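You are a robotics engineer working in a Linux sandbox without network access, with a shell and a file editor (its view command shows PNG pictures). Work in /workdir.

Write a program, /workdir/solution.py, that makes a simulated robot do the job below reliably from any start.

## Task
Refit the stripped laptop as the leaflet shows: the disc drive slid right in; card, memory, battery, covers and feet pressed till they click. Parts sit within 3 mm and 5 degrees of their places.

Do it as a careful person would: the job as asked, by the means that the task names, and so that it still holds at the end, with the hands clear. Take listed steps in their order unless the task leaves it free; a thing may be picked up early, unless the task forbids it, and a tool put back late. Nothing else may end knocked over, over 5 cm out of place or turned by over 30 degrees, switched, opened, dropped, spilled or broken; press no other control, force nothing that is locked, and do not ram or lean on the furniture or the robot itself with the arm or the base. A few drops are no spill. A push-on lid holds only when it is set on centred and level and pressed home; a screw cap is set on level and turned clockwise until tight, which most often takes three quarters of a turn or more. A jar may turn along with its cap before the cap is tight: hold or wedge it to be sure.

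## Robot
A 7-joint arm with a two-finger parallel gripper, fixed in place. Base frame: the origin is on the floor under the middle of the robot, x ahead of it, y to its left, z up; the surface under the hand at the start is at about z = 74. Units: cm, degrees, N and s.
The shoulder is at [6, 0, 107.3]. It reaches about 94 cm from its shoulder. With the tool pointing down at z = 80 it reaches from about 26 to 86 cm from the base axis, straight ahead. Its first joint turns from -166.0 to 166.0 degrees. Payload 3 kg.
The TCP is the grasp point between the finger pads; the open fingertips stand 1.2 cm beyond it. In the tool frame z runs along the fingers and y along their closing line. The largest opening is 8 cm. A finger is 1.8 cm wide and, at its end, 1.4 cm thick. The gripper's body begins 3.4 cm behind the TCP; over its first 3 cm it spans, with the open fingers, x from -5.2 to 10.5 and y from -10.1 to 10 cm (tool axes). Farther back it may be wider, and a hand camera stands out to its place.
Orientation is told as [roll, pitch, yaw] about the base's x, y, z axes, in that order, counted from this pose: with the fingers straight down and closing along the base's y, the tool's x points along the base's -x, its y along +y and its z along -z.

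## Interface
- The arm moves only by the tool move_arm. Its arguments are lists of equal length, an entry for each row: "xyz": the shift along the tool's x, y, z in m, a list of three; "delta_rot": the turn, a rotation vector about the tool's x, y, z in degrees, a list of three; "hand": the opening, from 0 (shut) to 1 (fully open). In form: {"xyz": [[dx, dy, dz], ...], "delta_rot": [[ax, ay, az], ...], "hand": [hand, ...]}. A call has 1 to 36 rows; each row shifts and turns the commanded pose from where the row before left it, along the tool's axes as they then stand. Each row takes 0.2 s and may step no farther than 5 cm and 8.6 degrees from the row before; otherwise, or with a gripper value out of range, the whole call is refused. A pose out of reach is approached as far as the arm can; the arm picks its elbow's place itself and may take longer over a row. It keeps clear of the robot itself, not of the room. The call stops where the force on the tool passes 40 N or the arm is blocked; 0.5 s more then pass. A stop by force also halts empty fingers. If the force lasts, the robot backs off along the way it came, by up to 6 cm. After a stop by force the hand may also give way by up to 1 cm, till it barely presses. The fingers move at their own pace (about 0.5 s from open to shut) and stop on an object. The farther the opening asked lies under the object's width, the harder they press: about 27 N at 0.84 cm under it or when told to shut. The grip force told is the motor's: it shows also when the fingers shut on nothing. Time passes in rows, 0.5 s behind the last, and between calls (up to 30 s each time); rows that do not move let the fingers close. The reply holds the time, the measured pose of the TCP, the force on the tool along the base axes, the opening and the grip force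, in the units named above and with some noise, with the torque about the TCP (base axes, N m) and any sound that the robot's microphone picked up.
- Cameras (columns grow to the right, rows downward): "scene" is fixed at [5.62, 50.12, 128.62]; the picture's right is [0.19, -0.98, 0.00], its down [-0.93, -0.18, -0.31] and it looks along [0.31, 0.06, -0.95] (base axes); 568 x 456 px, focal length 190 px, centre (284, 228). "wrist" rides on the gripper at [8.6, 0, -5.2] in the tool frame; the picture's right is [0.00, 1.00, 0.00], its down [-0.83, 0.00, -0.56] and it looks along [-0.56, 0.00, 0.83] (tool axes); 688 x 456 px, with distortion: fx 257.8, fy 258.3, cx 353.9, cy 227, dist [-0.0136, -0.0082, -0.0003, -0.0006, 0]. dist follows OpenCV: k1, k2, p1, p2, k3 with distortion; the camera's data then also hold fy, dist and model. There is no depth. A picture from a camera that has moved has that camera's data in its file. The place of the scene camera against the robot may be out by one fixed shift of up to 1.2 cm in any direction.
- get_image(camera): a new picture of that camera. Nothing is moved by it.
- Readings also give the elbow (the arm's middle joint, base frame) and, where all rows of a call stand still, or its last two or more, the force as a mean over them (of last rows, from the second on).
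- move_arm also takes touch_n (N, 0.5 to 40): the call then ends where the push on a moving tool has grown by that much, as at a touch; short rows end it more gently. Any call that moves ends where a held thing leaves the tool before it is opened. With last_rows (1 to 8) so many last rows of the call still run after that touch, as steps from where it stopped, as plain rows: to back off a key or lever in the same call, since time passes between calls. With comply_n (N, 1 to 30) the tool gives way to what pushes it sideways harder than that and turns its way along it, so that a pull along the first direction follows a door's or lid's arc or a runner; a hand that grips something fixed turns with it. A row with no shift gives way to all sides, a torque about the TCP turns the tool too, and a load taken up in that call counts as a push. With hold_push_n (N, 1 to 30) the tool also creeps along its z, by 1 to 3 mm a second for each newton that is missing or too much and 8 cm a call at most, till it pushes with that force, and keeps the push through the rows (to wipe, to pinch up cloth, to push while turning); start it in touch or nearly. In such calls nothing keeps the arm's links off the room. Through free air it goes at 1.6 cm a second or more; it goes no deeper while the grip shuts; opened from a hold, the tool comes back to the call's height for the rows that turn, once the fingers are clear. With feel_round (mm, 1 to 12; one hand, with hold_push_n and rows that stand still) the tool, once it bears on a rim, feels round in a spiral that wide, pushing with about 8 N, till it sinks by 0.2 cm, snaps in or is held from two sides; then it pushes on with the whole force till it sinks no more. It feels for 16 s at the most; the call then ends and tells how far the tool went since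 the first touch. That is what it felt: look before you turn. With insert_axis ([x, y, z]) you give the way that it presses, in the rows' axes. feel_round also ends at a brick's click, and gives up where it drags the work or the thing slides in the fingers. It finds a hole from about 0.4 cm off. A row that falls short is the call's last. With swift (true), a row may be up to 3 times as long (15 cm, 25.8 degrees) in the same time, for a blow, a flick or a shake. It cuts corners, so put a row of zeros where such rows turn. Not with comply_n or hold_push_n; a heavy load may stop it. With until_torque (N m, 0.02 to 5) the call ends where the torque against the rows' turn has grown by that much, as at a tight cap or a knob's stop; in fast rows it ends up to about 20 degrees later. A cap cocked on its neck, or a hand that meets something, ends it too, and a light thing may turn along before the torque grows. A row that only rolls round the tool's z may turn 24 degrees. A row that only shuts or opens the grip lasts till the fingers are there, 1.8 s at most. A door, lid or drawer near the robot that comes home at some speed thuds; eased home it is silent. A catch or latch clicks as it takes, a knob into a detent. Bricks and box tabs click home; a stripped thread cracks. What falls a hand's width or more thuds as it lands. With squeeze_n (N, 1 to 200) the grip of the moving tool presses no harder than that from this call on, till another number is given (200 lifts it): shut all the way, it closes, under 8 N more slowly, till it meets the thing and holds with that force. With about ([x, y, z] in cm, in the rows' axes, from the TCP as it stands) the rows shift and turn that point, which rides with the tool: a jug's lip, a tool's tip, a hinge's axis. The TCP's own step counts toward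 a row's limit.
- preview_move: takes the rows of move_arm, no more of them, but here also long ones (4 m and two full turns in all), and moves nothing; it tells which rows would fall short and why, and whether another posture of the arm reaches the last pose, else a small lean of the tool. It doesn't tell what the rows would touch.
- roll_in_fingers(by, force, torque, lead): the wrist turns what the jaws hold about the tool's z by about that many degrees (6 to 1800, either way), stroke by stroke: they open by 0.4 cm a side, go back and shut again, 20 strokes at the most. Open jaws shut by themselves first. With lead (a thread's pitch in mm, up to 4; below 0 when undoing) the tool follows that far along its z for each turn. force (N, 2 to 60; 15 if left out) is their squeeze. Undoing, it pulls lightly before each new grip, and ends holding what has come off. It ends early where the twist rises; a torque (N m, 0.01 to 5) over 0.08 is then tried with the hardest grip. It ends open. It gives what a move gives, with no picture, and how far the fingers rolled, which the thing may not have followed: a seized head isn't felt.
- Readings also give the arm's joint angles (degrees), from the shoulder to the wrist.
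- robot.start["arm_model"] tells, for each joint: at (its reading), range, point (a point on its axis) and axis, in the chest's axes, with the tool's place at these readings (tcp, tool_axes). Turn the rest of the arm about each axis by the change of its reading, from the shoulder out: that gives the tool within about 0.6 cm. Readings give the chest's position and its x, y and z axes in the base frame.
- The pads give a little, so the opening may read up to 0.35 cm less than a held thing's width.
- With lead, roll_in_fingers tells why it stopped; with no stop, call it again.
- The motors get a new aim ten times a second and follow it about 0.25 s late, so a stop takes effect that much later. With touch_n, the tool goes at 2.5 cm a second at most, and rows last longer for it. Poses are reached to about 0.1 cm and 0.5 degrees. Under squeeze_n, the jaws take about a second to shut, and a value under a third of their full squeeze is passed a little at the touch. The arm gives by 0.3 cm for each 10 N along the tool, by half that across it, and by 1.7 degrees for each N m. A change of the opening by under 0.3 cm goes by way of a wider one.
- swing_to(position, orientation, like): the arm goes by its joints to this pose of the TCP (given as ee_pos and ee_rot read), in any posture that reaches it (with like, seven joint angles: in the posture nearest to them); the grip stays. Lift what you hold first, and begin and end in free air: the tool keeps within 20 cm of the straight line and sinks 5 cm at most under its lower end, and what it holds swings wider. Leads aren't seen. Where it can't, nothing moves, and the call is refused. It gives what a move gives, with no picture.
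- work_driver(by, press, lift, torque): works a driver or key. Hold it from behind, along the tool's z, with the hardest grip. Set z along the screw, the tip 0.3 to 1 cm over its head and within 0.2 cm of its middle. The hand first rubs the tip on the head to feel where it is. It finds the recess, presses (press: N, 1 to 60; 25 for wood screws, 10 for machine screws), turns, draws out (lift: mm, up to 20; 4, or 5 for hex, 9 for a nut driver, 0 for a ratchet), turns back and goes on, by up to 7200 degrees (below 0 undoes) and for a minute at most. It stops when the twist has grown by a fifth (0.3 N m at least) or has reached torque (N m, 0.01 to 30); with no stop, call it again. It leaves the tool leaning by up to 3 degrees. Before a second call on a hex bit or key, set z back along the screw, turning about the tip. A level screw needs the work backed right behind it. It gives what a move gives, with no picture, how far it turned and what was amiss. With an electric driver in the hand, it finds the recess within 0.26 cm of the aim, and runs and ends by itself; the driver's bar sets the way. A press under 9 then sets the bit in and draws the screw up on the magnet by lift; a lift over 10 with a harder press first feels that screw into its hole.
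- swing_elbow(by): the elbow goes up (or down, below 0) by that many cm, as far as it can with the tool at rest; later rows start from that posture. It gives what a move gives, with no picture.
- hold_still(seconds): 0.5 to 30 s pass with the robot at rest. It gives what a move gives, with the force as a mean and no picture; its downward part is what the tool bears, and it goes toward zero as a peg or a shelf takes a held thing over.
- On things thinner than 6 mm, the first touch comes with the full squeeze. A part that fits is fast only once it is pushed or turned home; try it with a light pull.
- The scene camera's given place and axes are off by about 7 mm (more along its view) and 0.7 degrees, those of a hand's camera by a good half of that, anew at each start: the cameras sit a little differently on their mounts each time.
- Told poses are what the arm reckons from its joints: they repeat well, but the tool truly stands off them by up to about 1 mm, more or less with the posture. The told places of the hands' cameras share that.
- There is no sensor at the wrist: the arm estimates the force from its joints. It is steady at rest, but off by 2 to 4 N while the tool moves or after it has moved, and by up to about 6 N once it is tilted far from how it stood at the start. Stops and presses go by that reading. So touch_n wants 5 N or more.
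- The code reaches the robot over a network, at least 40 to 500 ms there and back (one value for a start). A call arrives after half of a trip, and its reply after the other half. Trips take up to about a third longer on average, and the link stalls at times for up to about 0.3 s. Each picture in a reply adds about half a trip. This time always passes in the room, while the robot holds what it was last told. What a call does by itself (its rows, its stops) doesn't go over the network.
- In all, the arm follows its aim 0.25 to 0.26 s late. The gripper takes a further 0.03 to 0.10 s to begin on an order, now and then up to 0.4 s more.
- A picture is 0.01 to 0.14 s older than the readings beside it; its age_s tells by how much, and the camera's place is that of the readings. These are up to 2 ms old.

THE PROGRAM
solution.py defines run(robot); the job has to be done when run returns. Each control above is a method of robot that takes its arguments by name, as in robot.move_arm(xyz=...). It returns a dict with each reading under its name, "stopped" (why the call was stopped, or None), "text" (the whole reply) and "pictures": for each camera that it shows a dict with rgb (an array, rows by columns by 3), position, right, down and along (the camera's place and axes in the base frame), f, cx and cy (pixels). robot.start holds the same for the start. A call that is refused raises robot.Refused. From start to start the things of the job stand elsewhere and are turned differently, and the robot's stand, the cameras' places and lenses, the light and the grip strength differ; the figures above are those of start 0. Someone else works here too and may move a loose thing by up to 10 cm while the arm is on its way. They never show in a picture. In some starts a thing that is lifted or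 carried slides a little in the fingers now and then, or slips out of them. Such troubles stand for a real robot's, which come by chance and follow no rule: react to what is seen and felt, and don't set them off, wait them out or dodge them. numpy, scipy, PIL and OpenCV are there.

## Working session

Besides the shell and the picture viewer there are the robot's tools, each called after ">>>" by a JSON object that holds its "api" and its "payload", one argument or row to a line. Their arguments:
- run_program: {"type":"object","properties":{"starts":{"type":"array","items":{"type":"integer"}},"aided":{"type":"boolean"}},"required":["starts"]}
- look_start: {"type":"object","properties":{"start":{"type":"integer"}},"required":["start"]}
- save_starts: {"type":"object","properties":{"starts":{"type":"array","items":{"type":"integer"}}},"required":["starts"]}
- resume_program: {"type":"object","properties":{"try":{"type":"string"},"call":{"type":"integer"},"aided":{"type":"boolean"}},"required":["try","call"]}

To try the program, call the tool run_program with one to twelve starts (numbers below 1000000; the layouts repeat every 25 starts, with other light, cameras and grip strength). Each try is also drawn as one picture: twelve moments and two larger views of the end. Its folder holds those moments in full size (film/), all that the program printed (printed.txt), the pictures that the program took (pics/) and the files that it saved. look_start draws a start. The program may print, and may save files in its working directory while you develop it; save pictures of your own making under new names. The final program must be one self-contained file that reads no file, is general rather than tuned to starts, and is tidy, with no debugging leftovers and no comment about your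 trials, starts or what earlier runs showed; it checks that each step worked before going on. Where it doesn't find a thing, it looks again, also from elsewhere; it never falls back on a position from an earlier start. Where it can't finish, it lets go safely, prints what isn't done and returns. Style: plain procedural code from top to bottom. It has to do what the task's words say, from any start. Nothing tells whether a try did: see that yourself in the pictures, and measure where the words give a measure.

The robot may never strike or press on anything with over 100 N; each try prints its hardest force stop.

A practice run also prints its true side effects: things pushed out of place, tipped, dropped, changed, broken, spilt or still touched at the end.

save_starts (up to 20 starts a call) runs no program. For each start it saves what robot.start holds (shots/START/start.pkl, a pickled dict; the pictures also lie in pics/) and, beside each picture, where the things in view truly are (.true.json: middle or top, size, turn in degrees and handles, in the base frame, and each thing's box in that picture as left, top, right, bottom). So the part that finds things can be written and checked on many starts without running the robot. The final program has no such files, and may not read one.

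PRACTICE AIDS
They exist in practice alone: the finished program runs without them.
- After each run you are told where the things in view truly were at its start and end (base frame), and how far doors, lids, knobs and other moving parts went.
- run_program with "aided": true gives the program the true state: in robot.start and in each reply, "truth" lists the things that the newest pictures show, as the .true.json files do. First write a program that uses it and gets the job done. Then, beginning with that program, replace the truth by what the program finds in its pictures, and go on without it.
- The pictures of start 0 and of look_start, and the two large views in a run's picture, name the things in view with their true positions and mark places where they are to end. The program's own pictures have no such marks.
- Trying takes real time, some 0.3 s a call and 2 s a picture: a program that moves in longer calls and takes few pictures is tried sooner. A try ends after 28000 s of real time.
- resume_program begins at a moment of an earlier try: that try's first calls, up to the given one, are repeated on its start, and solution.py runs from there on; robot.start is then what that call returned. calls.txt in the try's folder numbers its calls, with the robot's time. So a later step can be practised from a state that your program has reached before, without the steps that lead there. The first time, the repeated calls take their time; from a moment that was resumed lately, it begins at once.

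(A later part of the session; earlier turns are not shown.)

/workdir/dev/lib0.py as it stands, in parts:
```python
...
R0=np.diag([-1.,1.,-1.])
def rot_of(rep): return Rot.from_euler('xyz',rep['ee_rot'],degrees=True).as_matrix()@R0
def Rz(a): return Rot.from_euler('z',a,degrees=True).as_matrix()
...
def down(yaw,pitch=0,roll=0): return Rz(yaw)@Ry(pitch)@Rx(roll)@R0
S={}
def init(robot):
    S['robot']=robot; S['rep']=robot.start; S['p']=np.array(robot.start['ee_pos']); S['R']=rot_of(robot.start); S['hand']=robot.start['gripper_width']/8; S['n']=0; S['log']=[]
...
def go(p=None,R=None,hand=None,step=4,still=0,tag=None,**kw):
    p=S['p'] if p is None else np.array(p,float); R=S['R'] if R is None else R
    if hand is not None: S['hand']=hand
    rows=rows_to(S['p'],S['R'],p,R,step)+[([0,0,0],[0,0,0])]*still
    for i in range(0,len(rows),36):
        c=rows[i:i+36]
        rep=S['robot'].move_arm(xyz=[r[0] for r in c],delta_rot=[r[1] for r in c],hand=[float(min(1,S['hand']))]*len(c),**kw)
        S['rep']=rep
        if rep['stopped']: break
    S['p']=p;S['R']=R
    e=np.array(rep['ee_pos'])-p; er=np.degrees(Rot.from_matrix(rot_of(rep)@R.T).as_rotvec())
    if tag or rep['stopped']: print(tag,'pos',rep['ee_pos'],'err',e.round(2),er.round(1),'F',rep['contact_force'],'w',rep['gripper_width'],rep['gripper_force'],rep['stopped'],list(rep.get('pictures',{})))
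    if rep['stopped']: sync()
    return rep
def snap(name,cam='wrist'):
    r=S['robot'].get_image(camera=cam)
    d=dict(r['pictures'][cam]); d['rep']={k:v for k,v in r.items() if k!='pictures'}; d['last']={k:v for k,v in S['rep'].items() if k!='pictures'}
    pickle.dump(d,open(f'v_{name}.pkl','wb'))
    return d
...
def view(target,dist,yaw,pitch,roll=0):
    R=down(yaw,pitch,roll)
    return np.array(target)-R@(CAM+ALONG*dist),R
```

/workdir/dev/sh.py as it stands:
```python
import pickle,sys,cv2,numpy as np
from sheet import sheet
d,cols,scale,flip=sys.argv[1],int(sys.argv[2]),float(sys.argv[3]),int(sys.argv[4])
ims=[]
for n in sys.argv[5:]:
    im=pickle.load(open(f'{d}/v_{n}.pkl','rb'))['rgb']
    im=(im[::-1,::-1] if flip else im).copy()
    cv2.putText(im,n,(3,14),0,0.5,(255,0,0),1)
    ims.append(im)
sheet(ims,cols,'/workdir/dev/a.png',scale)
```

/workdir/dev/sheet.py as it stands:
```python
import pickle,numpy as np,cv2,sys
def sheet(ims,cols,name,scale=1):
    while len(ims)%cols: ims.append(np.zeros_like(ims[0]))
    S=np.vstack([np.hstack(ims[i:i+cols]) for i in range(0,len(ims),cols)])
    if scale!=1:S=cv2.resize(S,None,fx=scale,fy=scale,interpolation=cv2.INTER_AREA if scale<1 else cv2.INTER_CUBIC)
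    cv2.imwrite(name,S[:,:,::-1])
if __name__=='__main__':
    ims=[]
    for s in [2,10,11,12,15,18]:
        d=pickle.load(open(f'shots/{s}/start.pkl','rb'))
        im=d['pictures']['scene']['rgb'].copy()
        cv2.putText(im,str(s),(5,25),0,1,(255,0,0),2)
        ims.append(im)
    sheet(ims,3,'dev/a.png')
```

```bash
cd /workdir; head -12 runs/006_start21/printed.txt | cut -c1-400; grep -v -E "^[0-9]+ [0-9.]+ s (move_arm|get_image)$" runs/006_start21/calls.txt | head; python3 - <<'E'
import pickle,glob,os
fs=sorted(glob.glob('runs/006_start21/v_*.pkl'),key=os.path.getmtime)
for f in fs:
    d=pickle.load(open(f,'rb'));l=d['last']
    ex=[k for k in l if k not in ['stopped', 'text', 'time', 'ee_pos', 'ee_rot', 'contact_force', 'torque', 'gripper_width', 'gripper_force', 'joint angles', 'elbow', "joints allow a turn about the tool's z of", 'chest position', 'chest axes', 'truth', 'pictures']]
    if 'cpu' in f or 'bat' in f or len(ex)>1: print(f.split('v_')[1],l['joint angles'],l['elbow'],[(k,l[k]) for k in ex])
E
```

```text
bat_-90 0.1502915367658999 [65.8, 38.1, -4.1, 103.3, 4.3, 38.7, 96.9]
plain_-90 0.16951047902711014 [2.1, 31.5, -25.5, 123.7, 26.9, 30.2, 46.4]
ssd_-90 0.16616799481248368 [-9.8, 21.9, -27.8, 141.6, 29.0, 21.4, 27.0]
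foot_-90 0.18128652045863744 [-23.2, 24.4, -27.4, 139.7, 31.8, 21.4, 11.8]
card_-90 0.16991704593712761 [-16.7, 16.2, -28.9, 152.1, 30.4, 15.7, 16.1]
cpu_90 1.931786168937951 [38.8, -5.6, -78.2, 173.6, -35.7, 9.4, -48.0]
fan_90 7.104900266893264 [38.7, -5.6, -78.2, 173.6, -35.7, 9.4, -48.0]
card_90 14.57327272106372 [38.7, -5.6, -78.2, 173.6, -35.7, 9.4, -48.0]
foot_90 21.587943575118498 [38.7, -5.6, -78.2, 173.6, -35.7, 9.4, -48.0]
ssd_90 13.715433343591442 [97.4, -12.6, -125.6, 156.7, -33.1, 18.9, -41.0]
mem_90 15.434290064738963 [122.7, -24.1, -132.4, 141.7, -40.6, 27.5, -18.9]
plain_90 2.9849475376461814 [116.1, -34.8, -137.9, 122.2, -38.9, 37.3, -38.4]
cpu_0.pkl [-14.4, 4.8, -10.3, 170.6, 10.4, 4.7, -34.9] [15.99, -4.1, 138.08] [('mean force', [-0.44, -1.37, 0.05])]
Lcpu_0.pkl [13.0, 11.9, -3.4, 153.3, 2.8, 14.9, 7.1] [20.3, 2.81, 136.49] [('mean force', [-0.32, 0.05, -1.43])]
Lbat_0.pkl [16.4, 18.5, -5.0, 139.8, 4.4, 21.8, 7.6] [23.3, 4.3, 134.6] [('mean force', [0.57, 1.68, 0.58])]
bat_0.pkl [59.3, 38.8, 2.9, 102.0, -2.9, 39.3, 63.9] [18.98, 22.81, 126.8] [('mean force', [0.1, 0.38, 0.56])]
bat_-90.pkl [65.8, 38.1, -4.1, 103.3, 4.3, 38.7, 96.9] [17.2, 23.5, 127.12] [('mean force', [1.01, 0.23, -0.01])]
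Lbat_-90.pkl [35.0, 17.5, -23.2, 144.1, 19.1, 20.7, 83.7] [21.61, 6.9, 135.19] [('mean force', [-0.08, 0.25, 0.32])]
Lcpu_-90.pkl [35.7, 10.6, -24.9, 157.3, 18.2, 13.7, 83.3] [18.69, 4.89, 136.99] [('mean force', [-1.32, 0.26, 0.38])]
cpu_-90.pkl [2.2, 5.0, -27.4, 171.0, 28.0, 5.2, 37.2] [16.21, -3.4, 138.11] [('mean force', [-0.64, 0.7, -0.81])]
cpu_90.pkl [38.8, -5.6, -78.2, 173.6, -35.7, 9.4, -48.0] [10.0, -7.21, 138.91] [('out of reach, approached as far as the arm can', "row 7 (row 7: the arm would meet the robot's body; short by 0.3 cm and 8.0 degrees)")]
Lcpu_90.pkl [145.2, -49.9, -131.9, 101.3, -46.7, 51.2, -9.3] [32.28, -10.79, 123.5] [('mean force', [0.55, -2.02, -0.66])]
Lbat_90.pkl [147.6, -57.1, -131.3, 86.7, -48.5, 57.9, -14.1] [34.2, -10.58, 119.9] [('mean force', [-16.52, 4.77, 20.62]), ('stops so far', '1, the hardest at 40 N'), ('stopped in row 4', 'the force on the tool passed its limit at 40 N (the readings are from after the stop); the commanded pose is now the measured one')]
Lfl_90.pkl [144.8, -46.0, -119.5, 127.0, -60.8, 45.3, -22.7] [31.0, -8.89, 126.3] [('mean force', [0.77, 1.48, -0.79]), ('stops so far', '1, the hardest at 40 N')]
Llab_90.pkl [121.5, -31.4, -102.7, 153.4, -60.3, 35.3, -18.5] [22.31, -11.21, 133.31] [('mean force', [-1.4, -0.46, -0.1]), ('stops so far', '1, the hardest at 40 N')]
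vent_90.pkl [162.3, -60.1, -116.5, 113.5, -68.1, 56.1, -8.8] [36.08, -1.79, 119.89] [('mean force', [-0.15, -0.37, -1.0]), ('stops so far', '1, the hardest at 40 N')]
pipe_90.pkl [163.7, -92.1, -95.8, 91.2, -91.8, 84.2, -15.3] [38.61, -1.0, 105.3] [('mean force', [0.46, 0.35, -0.07]), ('stops so far', '1, the hardest at 40 N')]
drive_90.pkl [148.1, -80.8, -97.6, 133.3, -88.1, 77.9, 10.3] [37.01, -9.59, 111.32] [('mean force', [-0.32, 0.17, 1.22]), ('stops so far', '1, the hardest at 40 N')]
bat_90.pkl [163.8, -98.6, -91.3, 118.5, -97.7, 92.6, 11.9] [38.29, -0.79, 102.41] [('out of reach, approached as far as the arm can', 'row 3 (row 3: joint 1, 2 at its end (1 is at the shoulder); short by 1.0 cm and 0.0 degrees)'), ('stops so far', '1, the hardest at 40 N')]
bat_180.pkl [163.6, -84.9, -97.3, 120.5, -89.0, 80.8, -76.6] [38.58, -1.1, 108.99] [('mean force', [-1.12, -0.8, -0.4]), ('stops so far', '1, the hardest at 40 N')]
drive_180.pkl [123.6, -81.2, -95.9, 149.7, -90.2, 79.1, -87.4] [30.21, -21.6, 111.3] [('mean force', [-1.08, 0.06, -0.8]), ('stops so far', '1, the hardest at 40 N')]
pipe_180.pkl [141.4, -82.0, -101.2, 113.1, -86.4, 76.4, -107.1] [35.7, -13.29, 110.09] [('mean force', [-1.31, -0.43, -0.18]), ('stops so far', '1, the hardest at 40 N')]
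vent_180.pkl [130.5, -79.4, -100.9, 131.6, -88.7, 74.6, -99.4] [32.49, -18.61, 111.61] [('mean force', [0.43, 0.41, -0.57]), ('stops so far', '1, the hardest at 40 N')]
Llab_180.pkl [87.1, -74.3, -94.2, 159.3, -87.7, 73.6, -114.9] [12.71, -30.99, 115.28] [('mean force', [-0.58, -1.42, -0.44]), ('stops so far', '1, the hardest at 40 N')]
Lfl_180.pkl [108.5, -77.2, -99.7, 137.3, -87.7, 73.9, -115.9] [23.6, -26.92, 113.01] [('mean force', [-0.15, -0.84, 0.9]), ('stops so far', '1, the hardest at 40 N')]
Lbat_180.pkl [88.6, -75.3, -99.9, 141.3, -87.7, 72.4, -132.1] [13.39, -31.09, 113.9] [('mean force', [-0.11, 1.26, -0.89]), ('stops so far', '1, the hardest at 40 N')]
Lcpu_180.pkl [74.3, -73.3, -99.9, 152.8, -90.3, 70.6, -134.6] [5.49, -31.69, 115.01] [('mean force', [-0.82, -0.6, 0.0]), ('stops so far', '1, the hardest at 40 N')]
Lmem_180.pkl [62.6, -6.7, -83.4, 172.5, -36.8, 10.8, -164.6] [11.99, -6.2, 138.81] [('mean force', [0.17, 0.58, -2.82]), ('stops so far', '1, the hardest at 40 N')]
Lssd_180.pkl [68.3, -8.1, -102.8, 168.3, -37.5, 13.1, -178.1] [11.2, -8.79, 138.3] [('mean force', [-0.72, -1.45, -0.08]), ('stops so far', '1, the hardest at 40 N')]
Lfan_180.pkl [93.5, -19.4, -122.3, 154.1, -47.0, 22.6, -165.7] [13.9, -14.18, 135.56] [('mean force', [0.14, 0.7, -0.67]), ('stops so far', '1, the hardest at 40 N')]
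Lfr_180.pkl [102.3, -29.7, -127.6, 138.1, -47.0, 32.4, -167.2] [16.6, -18.21, 132.31] [('mean force', [0.92, -0.99, -0.71]), ('stops so far', '1, the hardest at 40 N')]
plain_180.pkl [103.1, -42.5, -136.4, 115.0, -44.7, 41.5, -172.2] [17.41, -23.78, 126.5] [('mean force', [0.14, -0.72, -1.16]), ('stops so far', '1, the hardest at 40 N')]
mem_180.pkl [84.1, -22.7, -131.5, 149.0, -47.5, 23.2, -171.6] [10.39, -17.8, 134.42] [('mean force', [0.69, 0.54, -0.64]), ('stops so far', '1, the hardest at 40 N')]
ssd_180.pkl [85.1, -32.2, -138.7, 129.8, -41.3, 32.6, -171.8] [9.5, -22.5, 130.69] [('mean force', [-0.49, 0.2, -0.94]), ('stops so far', '1, the hardest at 40 N')]
foot_180.pkl [79.7, -34.0, -143.6, 126.2, -39.6, 32.1, -170.2] [6.68, -23.7, 129.82] [('mean force', [0.03, 0.38, -1.98]), ('stops so far', '1, the hardest at 40 N')]
card_180.pkl [75.4, -25.4, -140.1, 139.9, -39.1, 25.9, -171.5] [6.31, -20.01, 133.11] [('mean force', [-1.27, -0.87, 0.38]), ('stops so far', '1, the hardest at 40 N')]
fan_180.pkl [73.5, -18.3, -135.4, 151.1, -39.9, 20.9, -173.9] [7.2, -16.5, 135.51] [('mean force', [-0.32, -1.03, -0.49]), ('stops so far', '1, the hardest at 40 N')]
cpu_180.pkl [71.6, -12.2, -128.9, 161.8, -41.1, 14.8, -178.3] [8.39, -13.18, 137.1] [('mean force', [0.24, 0.2, -1.47]), ('stops so far', '1, the hardest at 40 N')]
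x.pkl [80.5, -14.7, -133.1, 137.8, -19.3, 34.2, -127.9] [9.7, -14.29, 136.39] [('mean force', [-0.17, 0.41, -1.81]), ('stops so far', '1, the hardest at 40 N')]
ovR.pkl [102.0, -10.8, -138.9, 121.8, -20.3, 68.6, -26.1] [13.79, -10.59, 137.2] [('mean force', [0.07, 0.97, -0.35]), ('stops so far', '1, the hardest at 40 N')]
ovM.pkl [120.9, 18.2, -125.3, 143.7, 12.9, 68.4, -15.8] [9.11, 8.0, 138.8] [('mean force', [-0.1, 1.95, -0.96]), ('stops so far', '1, the hardest at 40 N')]
ovL.pkl [105.3, 17.9, -71.5, 123.2, 29.4, 72.2, 17.3] [10.3, 13.9, 136.59] [('mean force', [0.93, 1.75, -0.81]), ('stops so far', '1, the hardest at 40 N')]
bay.pkl [116.8, 35.2, -74.7, 157.4, 49.4, 27.7, 65.9] [4.09, 21.5, 131.8] [('mean force', [-0.65, -0.39, -1.33]), ('stops so far', '1, the hardest at 40 N')]
drivelow.pkl [119.5, 23.0, -46.9, 169.5, 37.5, -16.2, 38.9] [2.61, 18.22, 134.2] [('mean force', [-1.2, 0.37, 0.51]), ('stops so far', '1, the hardest at 40 N')]
pipelow.pkl [52.4, 35.0, -21.8, 123.6, 11.3, 7.1, 24.8] [23.29, 17.53, 128.8] [('mean force', [-0.26, 0.43, -1.07]), ('stops so far', '1, the hardest at 40 N')]
smalllow.pkl [-64.3, 28.4, -12.2, 139.0, -98.7, -32.6, 27.7] [14.01, -20.71, 131.3] [('mean force', [-0.65, 1.03, -0.47]), ('stops so far', '1, the hardest at 40 N')]
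fing1.pkl [14.4, 27.1, -42.1, 124.6, -136.4, -32.5, 119.7] [26.61, -0.4, 132.69] [('mean force', [-1.11, -0.35, 0.14]), ('stops so far', '1, the hardest at 40 N')]
fing0.75.pkl [14.4, 27.1, -42.1, 124.6, -136.4, -32.5, 119.7] [26.61, -0.4, 132.69] [('mean force', [-1.1, -0.59, 0.28]), ('stops so far', '1, the hardest at 40 N')]
fing0.5.pkl [14.4, 27.1, -42.1, 124.6, -136.4, -32.5, 119.7] [26.61, -0.4, 132.69] [('mean force', [-1.19, -0.81, 0.34]), ('stops so far', '1, the hardest at 40 N')]
fing0.25.pkl [14.4, 27.1, -42.1, 124.6, -136.4, -32.5, 119.7] [26.61, -0.4, 132.69] [('mean force', [-1.12, -0.84, 0.28]), ('stops so far', '1, the hardest at 40 N')]
fing0.pkl [14.4, 27.1, -42.1, 124.6, -136.4, -32.5, 119.7] [26.61, -0.4, 132.69] [('mean force', [-1.34, -1.01, 0.31]), ('stops so far', '1, the hardest at 40 N')]
```

```bash
cd /workdir; python3 dev/sh.py runs/006_start21 3 0.9 1 fan_0 card_-90 ssd_-90 plain_0 pipe_0 pipe_-90 drive_0 drive_-90 bat_-90
```

```text
(no output)
```

View /workdir/dev/a.png

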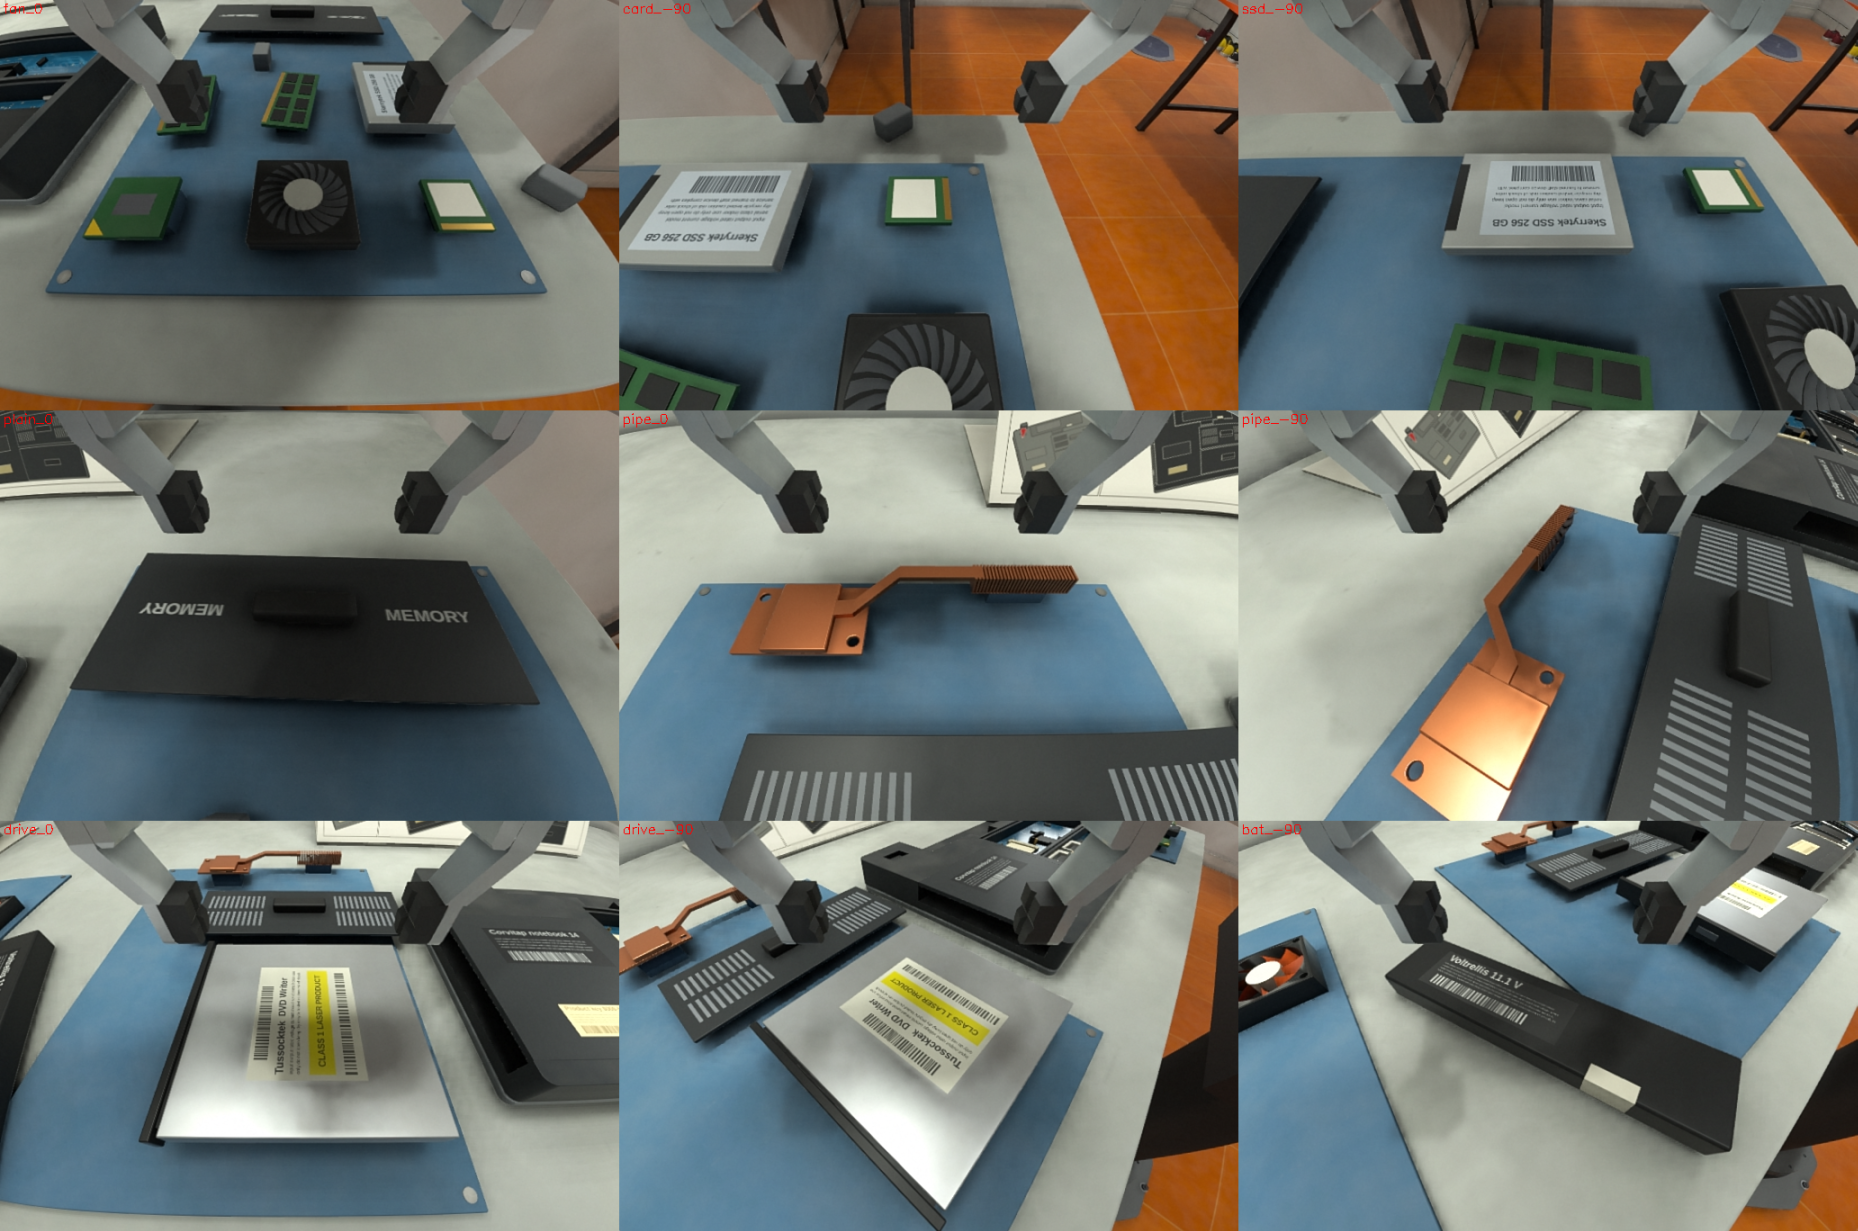

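```bash
cd /workdir; cat >> dev/lib0.py <<'E'
def fk(q):
    m=S['robot'].start['arm_model']; R=np.eye(3); t=np.zeros(3); ax=[];pt=[]
    for a,p,d in zip(np.array(m['axis']),np.array(m['point']),np.radians(np.array(q)-m['at'])):
        ax.append(R@a);pt.append(R@p+t)
        Q=cv2.Rodrigues(a/np.linalg.norm(a)*d)[0]; t=t+R@(p-Q@p); R=R@Q
    p=R@m['tcp']+t; ax=np.array(ax)
    J=np.vstack([np.cross(ax,p-np.array(pt)).T,ax.T*20])
    return p+S['robot'].start['chest position'],R@np.array(m['tool_axes']).T,J
def ik(p,R,q3=None):
    m=S['robot'].start['arm_model']; lo,hi=np.array(m['range']).T
    az=np.degrees(np.arctan2(p[1],p[0]-6)); yaw=np.degrees(np.arctan2(-R[0,1],R[1,1]))
    best=None
    for c in ([q3] if q3 is not None else (0,-30,30,-60,60)):
        q=np.array([az-c*.9,20,c,135,-c*.6,30,(az-yaw+225)%360-225.])
        for i in range(40):
            pp,RR,J=fk(q); e=np.r_[p-pp,20*Rot.from_matrix(R@RR.T).as_rotvec()]
            if np.linalg.norm(e)<0.01:break
            K=J.copy();K[:,2]=0
            d=np.degrees(K.T@np.linalg.solve(K@K.T+0.3*np.eye(6),e)); q=np.clip(q+d*min(1,25/np.abs(d).max()),lo,hi)
        else: continue
        sc=min(np.linalg.svd(J)[1][-1],5)+min(np.minimum(q-lo,hi-q).min(),15)/5-abs(c)/40
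        if best is None or sc>best[0]:best=(sc,q,np.linalg.svd(J)[1][-1])
    return best
def swing(p,R,tag=None):
    b=ik(np.array(p),R)
    if b is None: print('no ik',tag); return None
    t0=S['rep']['time']
    try: rep=S['robot'].swing_to(position=list(map(float,p)),orientation=Rot.from_matrix(R@R0).as_euler('xyz',degrees=True).tolist(),like=b[1].tolist())
    except S['robot'].Refused as e: print('refused',tag,e); return None
    S['rep']=rep;S['p']=np.array(p,float);S['R']=R
    e=np.array(rep['ee_pos'])-p; er=np.degrees(Rot.from_matrix(rot_of(rep)@R.T).as_rotvec())
    if tag or rep['stopped']: print(tag,'dt',round(rep['time']-t0,1),e.round(2),er.round(1),b[1].round(),(rep['joint angles']-b[1]).round(),round(b[2],1),rep['stopped'])
    return rep
E
sed -i "s/        if rep\['stopped'\]: break/        short=any(k.startswith('out of reach') for k in rep)\n        if short: rep['stopped']=[v for k,v in rep.items() if k.startswith('out of reach')]\n        if rep['stopped']: break/" dev/lib0.py
cat > dev/e3.py <<'E'
def run(robot):
    init(robot); np.set_printoptions(suppress=True,linewidth=200)
    T=robot.start['truth']
    L=np.array([43.5,9.0,74.]); RL=Rz(-90)
    def W(x,y,z): return L+RL@np.array([x,y,z])
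    def look(name,t,d,yaw,pitch=0,v=False):
        p,R=view(t,d,yaw,pitch)
        if S['p'][2]<86: go([S['p'][0],S['p'][1],86])
        up=np.array([0,0,max(0,86-p[2])])
        if swing(p+up,R,name if v else None) is None: return
        go(p,R,still=2); snap(name)
    g=lambda n,i=0:np.array([t for t in T if t['name']==n][i]['centre'])
    for yaw in (90,180):
        P=[('cpu',g('laptop processor')),('card',g('wireless card')),('foot',g('push-in foot',0)),('ssd',g('small solid-state disk')),('mem',g('laptop memory stick')),('plain',g('plain bay cover')),
           ('Lfr',W(13.5,9,3)),('Lfan',W(10,1,2.5)),('Lssd',W(10,-7,2.5)),('Lmem',W(2,-7,2.5)),('Lcpu',W(2.5,1,2.5)),('Lbat',W(0,8,3)),('Lfl',W(-13.5,9,3)),
           ('vent',g('vented bay cover')),('pipe',g('heat pipe')),('drive',g('slim disc drive')),('bat',g('long battery pack'))]
        if yaw in(-90,180):P=P[::-1]
        for n,t in P:
            az=np.degrees(np.arctan2(t[1],t[0]-6))
            y=float(np.clip(yaw,az-100,az+190))
            d=14 if n in('drive','bat','Llab') else 11.5
            look(f'{n}_{yaw}',t,d,y,v=yaw==90 and n in('cpu','card','plain','Lmem','pipe'))
    look('ovR',W(31,0,1),30,0,20,1); look('ovM',W(0,0,1),30,0,20,1); look('ovL',W(-35,0,1),30,0,20,1)
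    look('bay',W(-16.7,-4,3),14,-70,-12,1)
    look('drivelow',W(-28,-13,1.5),14,0,-28,1)
    look('drivelow2',W(-34,-7,2),14,-60,-25,1)
    look('pipelow',W(-31,15,2),12,0,-15,1)
    look('smalllow',W(36,-12,1.5),14,0,-28,1)
    look('smalllow2',W(39,-8,1.5),14,80,-25,1)
    go(S['p']+[0,0,8])
    swing(W(-40,25,12),down(40)); go(W(-40,25,6),down(40))
    for h in (1,.75,.5,.25,0):
        go(hand=h,still=4); snap(f'fing{h}')
    for d in ([0.03,0,0],[0.03,0,0],[0.03,0,0],[-0.03,0,0],[-0.03,0,0],[-0.03,0,0],[0,0.05,0],[0,0.05,0],[0,-0.05,0],[0,-0.05,0],[0,0,0],[0,0,-1],[0,0,0],[0,0,1]):
        go(S['p']+d,tag=str(d))
E
cat dev/lib0.py dev/e3.py > solution.py
```

```text
(no output)
```

>>> {"api": "run_program", "payload": {
  "starts": [21],
  "aided": true
}}

```text
start 21: the program ran to its end; ended at 231 s after 183 calls; force stops 2, the hardest at 40 N; side effects: none; picture: runs/007_start21/film.png
truly, at the start (base frame, cm): laptop processor middle [31.2, -14.4, 75.5], turned -89.0 degrees; heat pipe middle [58.7, 40.3, 75.9], turned -90.0 degrees; laptop fan middle [31.3, -22.5, 75.8], turned -90.0 degrees; small solid-state disk middle [40.7, -29.2, 75.7], turned 0.0 degrees; slim disc drive middle [36.5, 37.1, 76.2], turned -90.0 degrees; wireless card middle [31.3, -30.0, 75.5], turned -90.0 degrees; laptop memory stick middle [40.1, -14.6, 75.4], turned -84.0 degrees; laptop memory stick middle [40.6, -21.9, 75.4], turned -99.0 degrees; long battery pack middle [36.1, 58.1, 75.1], turned -157.0 degrees; vented bay cover middle [49.7, 37.2, 75.8], turned -90.0 degrees; plain bay cover middle [56.6, -21.5, 75.8], turned -92.0 degrees; push-in foot middle [33.0, -36.9, 74.8], turned -137.0 degrees; push-in foot middle [47.8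, -18.9, 75.1], turned 180.0 degrees; stripped laptop middle [43.5, 9.0, 75.6], turned -90.0 degrees
truly, at the end (base frame, cm): laptop processor middle [31.2, -14.4, 75.5], turned -89.0 degrees; heat pipe middle [58.7, 40.3, 75.9], turned -90.0 degrees; laptop fan middle [31.3, -22.5, 75.8], turned -90.0 degrees; small solid-state disk middle [40.7, -29.2, 75.7], turned 0.0 degrees; slim disc drive middle [36.5, 37.1, 76.2], turned -90.0 degrees; wireless card middle [31.3, -30.0, 75.5], turned -90.0 degrees; laptop memory stick middle [40.1, -14.6, 75.4], turned -84.0 degrees; laptop memory stick middle [40.6, -21.9, 75.4], turned -99.0 degrees; long battery pack middle [36.1, 58.1, 75.1], turned -157.0 degrees; vented bay cover middle [49.7, 37.2, 75.8], turned -90.0 degrees; plain bay cover middle [56.6, -21.5, 75.8], turned -92.0 degrees; push-in foot middle [33.0, -36.9, 74.8], turned -137.0 degrees; push-in foot middle [47.8, -18.9, 75.1], turned 180.0 degrees; leaflet middle [84.1, 15.5, 87.3], turned -86.0 degrees; stripped laptop middle [43.5, 9.0, 75.6], turned -90.0 degrees
 [0.  0.1 0. ] [ 38.  32.   0. 110. -20.  28.  54.] [ 0.  0. -0. -0.  1. -0. -1.] 8.0 None
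smalllow dt 5.2 [ 0.01 -0.03 -0.03] [ 0.2 -0.2  0.1] [ -48.   -5.    0.  164.   85.   20. -129.] [ 4.  0. -4. -0. -0. -0.  0.] 4.5 None
smalllow2 dt 2.4 [-0.    0.04 -0.02] [-0.1  0.1  0.2] [ -53.   11.    0.  138.   23.   51. -151.] [ 3.  0. -3.  0.  0.  0. -0.] 10.7 None
None dt 2.7 [  2.75 -44.84   0.83] [18.4  4.2 59.8] [38. 64.  0. 49.  0. 67. -2.] [ -41.  -25.    4.   42.   12.   -4. -105.] 3.7 the force on the tool passed its limit at 40 N (the readings are from after the stop); the commanded pose is now the measured one
None pos [70.32, 5.09, 82.97] err [  1.82 -43.91   2.97] [18.9  4.4 59.8] F [-0.6, 0.3, -0.2] w 7.99 0.0 stopped in row 2: the force on the tool passed its limit at 40 N (the readings are from after the stop); the commanded pose is now the measured one []
[0.03, 0, 0] pos [70.34, 5.06, 82.98] err [-0.01 -0.03  0.01] [-0.   0.   0.1] F [-0.2, -0.6, -0.3] w 0.0 23.5 None []
[0.03, 0, 0] pos [70.4, 5.09, 82.98] err [0.02 0.   0.01] [-0.1 -0.1  0.2] F [-1.6, -0.5, -0.1] w 0.0 23.4 None []
[0.03, 0, 0] pos [70.4, 5.09, 82.99] err [-0.01  0.    0.02] [-0.1 -0.1  0.1] F [-0.2, -0.7, 0.3] w 0.0 22.9 None []
[-0.03, 0, 0] pos [70.4, 5.09, 83.0] err [0.02 0.   0.03] [-0.1 -0.1  0.1] F [-0.3, -0.7, 0.6] w 0.0 23.3 None []
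[-0.03, 0, 0] pos [70.4, 5.09, 83.0] err [0.05 0.   0.03] [-0.1 -0.   0.1] F [-0.3, -0.7, 0.3] w 0.0 23.5 None []
[-0.03, 0, 0] pos [70.4, 5.09, 83.0] err [0.08 0.   0.03] [-0.1 -0.   0.1] F [-0.5, -0.4, 0.2] w 0.0 23.3 None []
[0, 0.05, 0] pos [70.4, 5.09, 82.99] err [ 0.08 -0.05  0.02] [-0.1 -0.1  0.1] F [-0.5, -0.3, -0.2] w 0.0 23.2 None []
[0, 0.05, 0] pos [70.31, 5.16, 83.0] err [-0.01 -0.03  0.03] [-0.   0.   0.1] F [-0.4, -0.4, 0.0] w 0.0 22.7 None []
[0, -0.05, 0] pos [70.31, 5.16, 82.99] err [-0.01  0.02  0.02] [-0.   0.   0.1] F [-0.4, -0.4, 0.2] w 0.0 23.6 None []
[0, -0.05, 0] pos [70.29, 5.09, 82.99] err [-0.03  0.    0.02] [-0.   0.   0.1] F [-0.8, -0.5, 0.4] w 0.0 23.5 None []
[0, 0, 0] pos [70.32, 5.12, 82.98] err [0.   0.03 0.01] [-0.   0.   0.1] F [-0.4, 0.0, 0.4] w 0.0 23.6 None []
[0, 0, -1] pos [70.44, 5.08, 82.51] err [ 0.12 -0.01  0.54] [-0.1 -2.2  0.1] F [-7.1, 0.7, 10.7] w 0.0 23.3 None []
[0, 0, 0] pos [70.44, 5.07, 82.5] err [ 0.12 -0.02  0.53] [-0.  -2.3  0.1] F [-7.3, 0.3, 10.3] w 0.0 23.8 None []
[0, 0, 1] pos [70.37, 5.09, 83.01] err [0.05 0.   0.04] [-0.1 -0.2  0. ] F [-0.1, 0.9, -0.9] w 0.0 23.3 None []
```

```bash
cd /workdir; head -14 runs/007_start21/printed.txt | cut -c1-200; python3 dev/sh.py runs/007_start21 3 0.9 1 bay drivelow drivelow2 pipelow smalllow smalllow2
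```

```text
no ik cpu_90
card_90 dt 3.8 [ 0.   -0.02 -0.06] [-0.1 -0.2  0. ] [ -48.   -3.    0.  161.    0.   22. -138.] [ 6.  0. -6.  0. -1. -0.  0.] 5.4 None
plain_90 dt 1.9 [ 0.   -0.02 -0.02] [0.2 0.2 0. ] [ -21.   18.    0.  129.    0.   32. -111.] [-1.  0.  1. -0. -0.  0.  0.] 8.2 None
Lmem_90 dt 1.3 [ 0.03 -0.02  0.01] [ 0.   0.1 -0.1] [ 17. -11.   0. 171.  -0.  20. -73.] [-0. -0.  0. -0.  0.  0. -0.] 5.6 None
pipe_90 dt 1.5 [ 0.   -0.04  0.03] [0.  0.2 0. ] [ 39.  37.   0.  97.   0.  46. -51.] [-2.  0.  2. -0. -2.  0.  1.] 9.2 None
None pos [34.43, 7.0, 81.05] err [ 0.04  0.   -4.95] [0.1 0.2 0.2] F [0.4, 1.5, -0.1] w 7.99 0.1 ['row 1 (row 1: joint 4 at its end (1 is at the shoulder); short by 2.4 cm and 0.0 degrees)'] []
None pos [34.44, -1.02, 81.5] err [ 0.05 -0.02  0.7 ] [ 0.1 -0.  -0.2] F [-0.4, 0.5, 0.3] w 7.99 0.2 ["row 2 (row 2: the arm would meet the robot's body; short by 0.7 cm and 0.0 degrees)"] []
no ik None
ovR dt 5.0 [-0.07  0.01  0.02] [-0.1 -0.2  0.2] [-28.  -2.   0. 136. -10.  64. -22.] [-15.  -0.  15.   0.   1.  -0.  -1.] 11.7 None
ovM dt 2.8 [-0.03 -0.01 -0.04] [-0.1  0.2  0.1] [ 12.  -9.   0. 144.   5.  65.   9.] [-1.  0.  1. -0.  0.  0. -0.] 12.3 None
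ovL dt 2.3 [-0.01  0.04  0.02] [-0.1 -0.1  0. ] [ 46.  18.   0. 109.  15.  68.  38.] [-1.  0.  1. -0. -0.  0.  0.] 10.0 None
bay dt 3.1 [-0.03  0.06 -0.04] [ 0.   0.  -0.1] [103.  10. -60. 149.  -4.  31. 117.] [ 0.  0. -0. -0.  0.  0. -0.] 5.3 None
no ik drivelow
drivelow2 dt 2.3 [-0.02  0.01 -0.02] [-0.1 -0.1  0.1] [120.  43. -60. 120.  20.  53. 109.] [ 3.  5. -4. -1.  6.  2. -4.] 10.0 NoneTraceback (most recent call last):
  File "/workdir/dev/sh.py", line 6, in <module>
    im=pickle.load(open(f'{d}/v_{n}.pkl','rb'))['rgb']
                   ~~~~^^^^^^^^^^^^^^^^^^^^^^^
FileNotFoundError: [Errno 2] No such file or directory: 'runs/007_start21/v_drivelow.pkl'
```

View /workdir/dev/a.png

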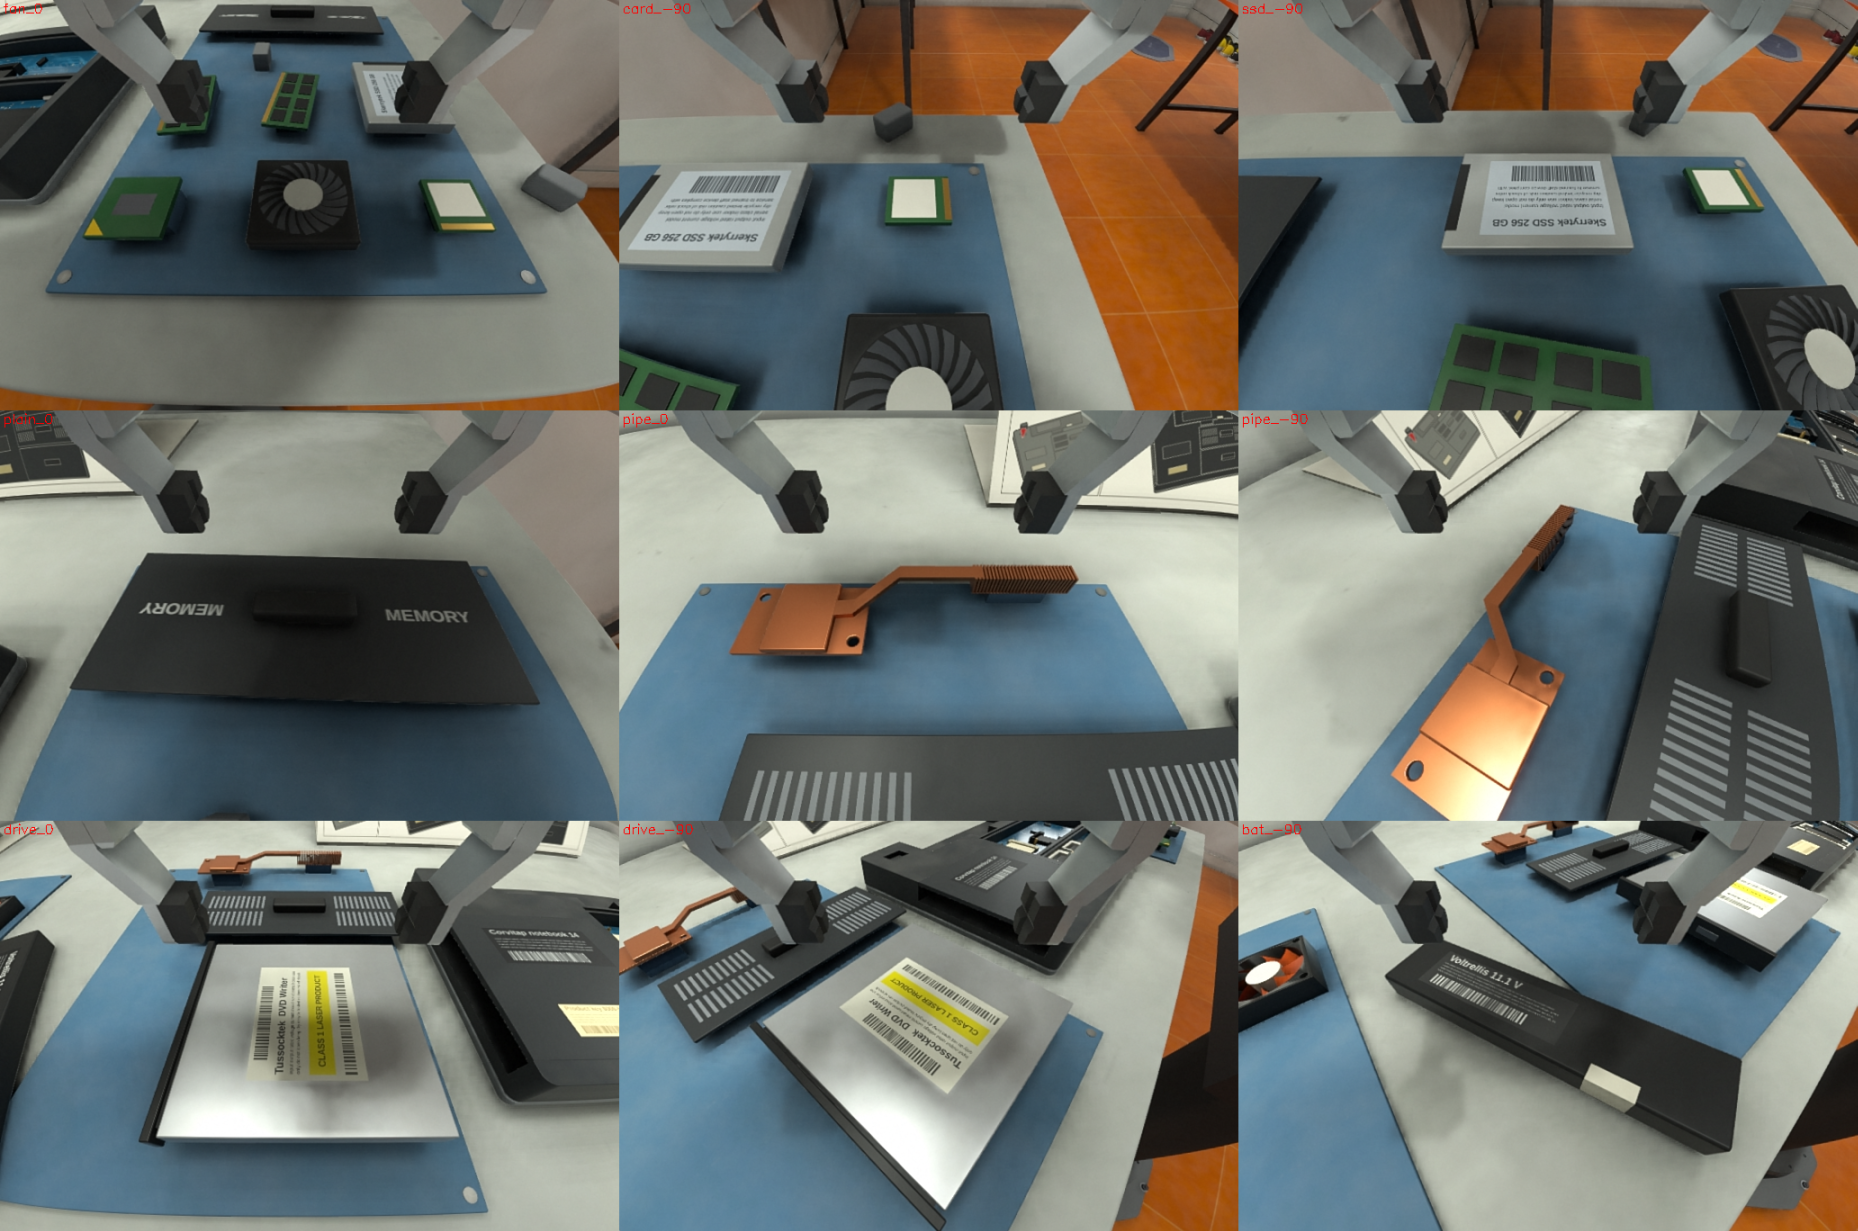

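```bash
cd /workdir; rm dev/a.png; python3 dev/sh.py runs/007_start21 2 1 1 bay drivelow2 pipelow smalllow
```

```text
(no output)
```

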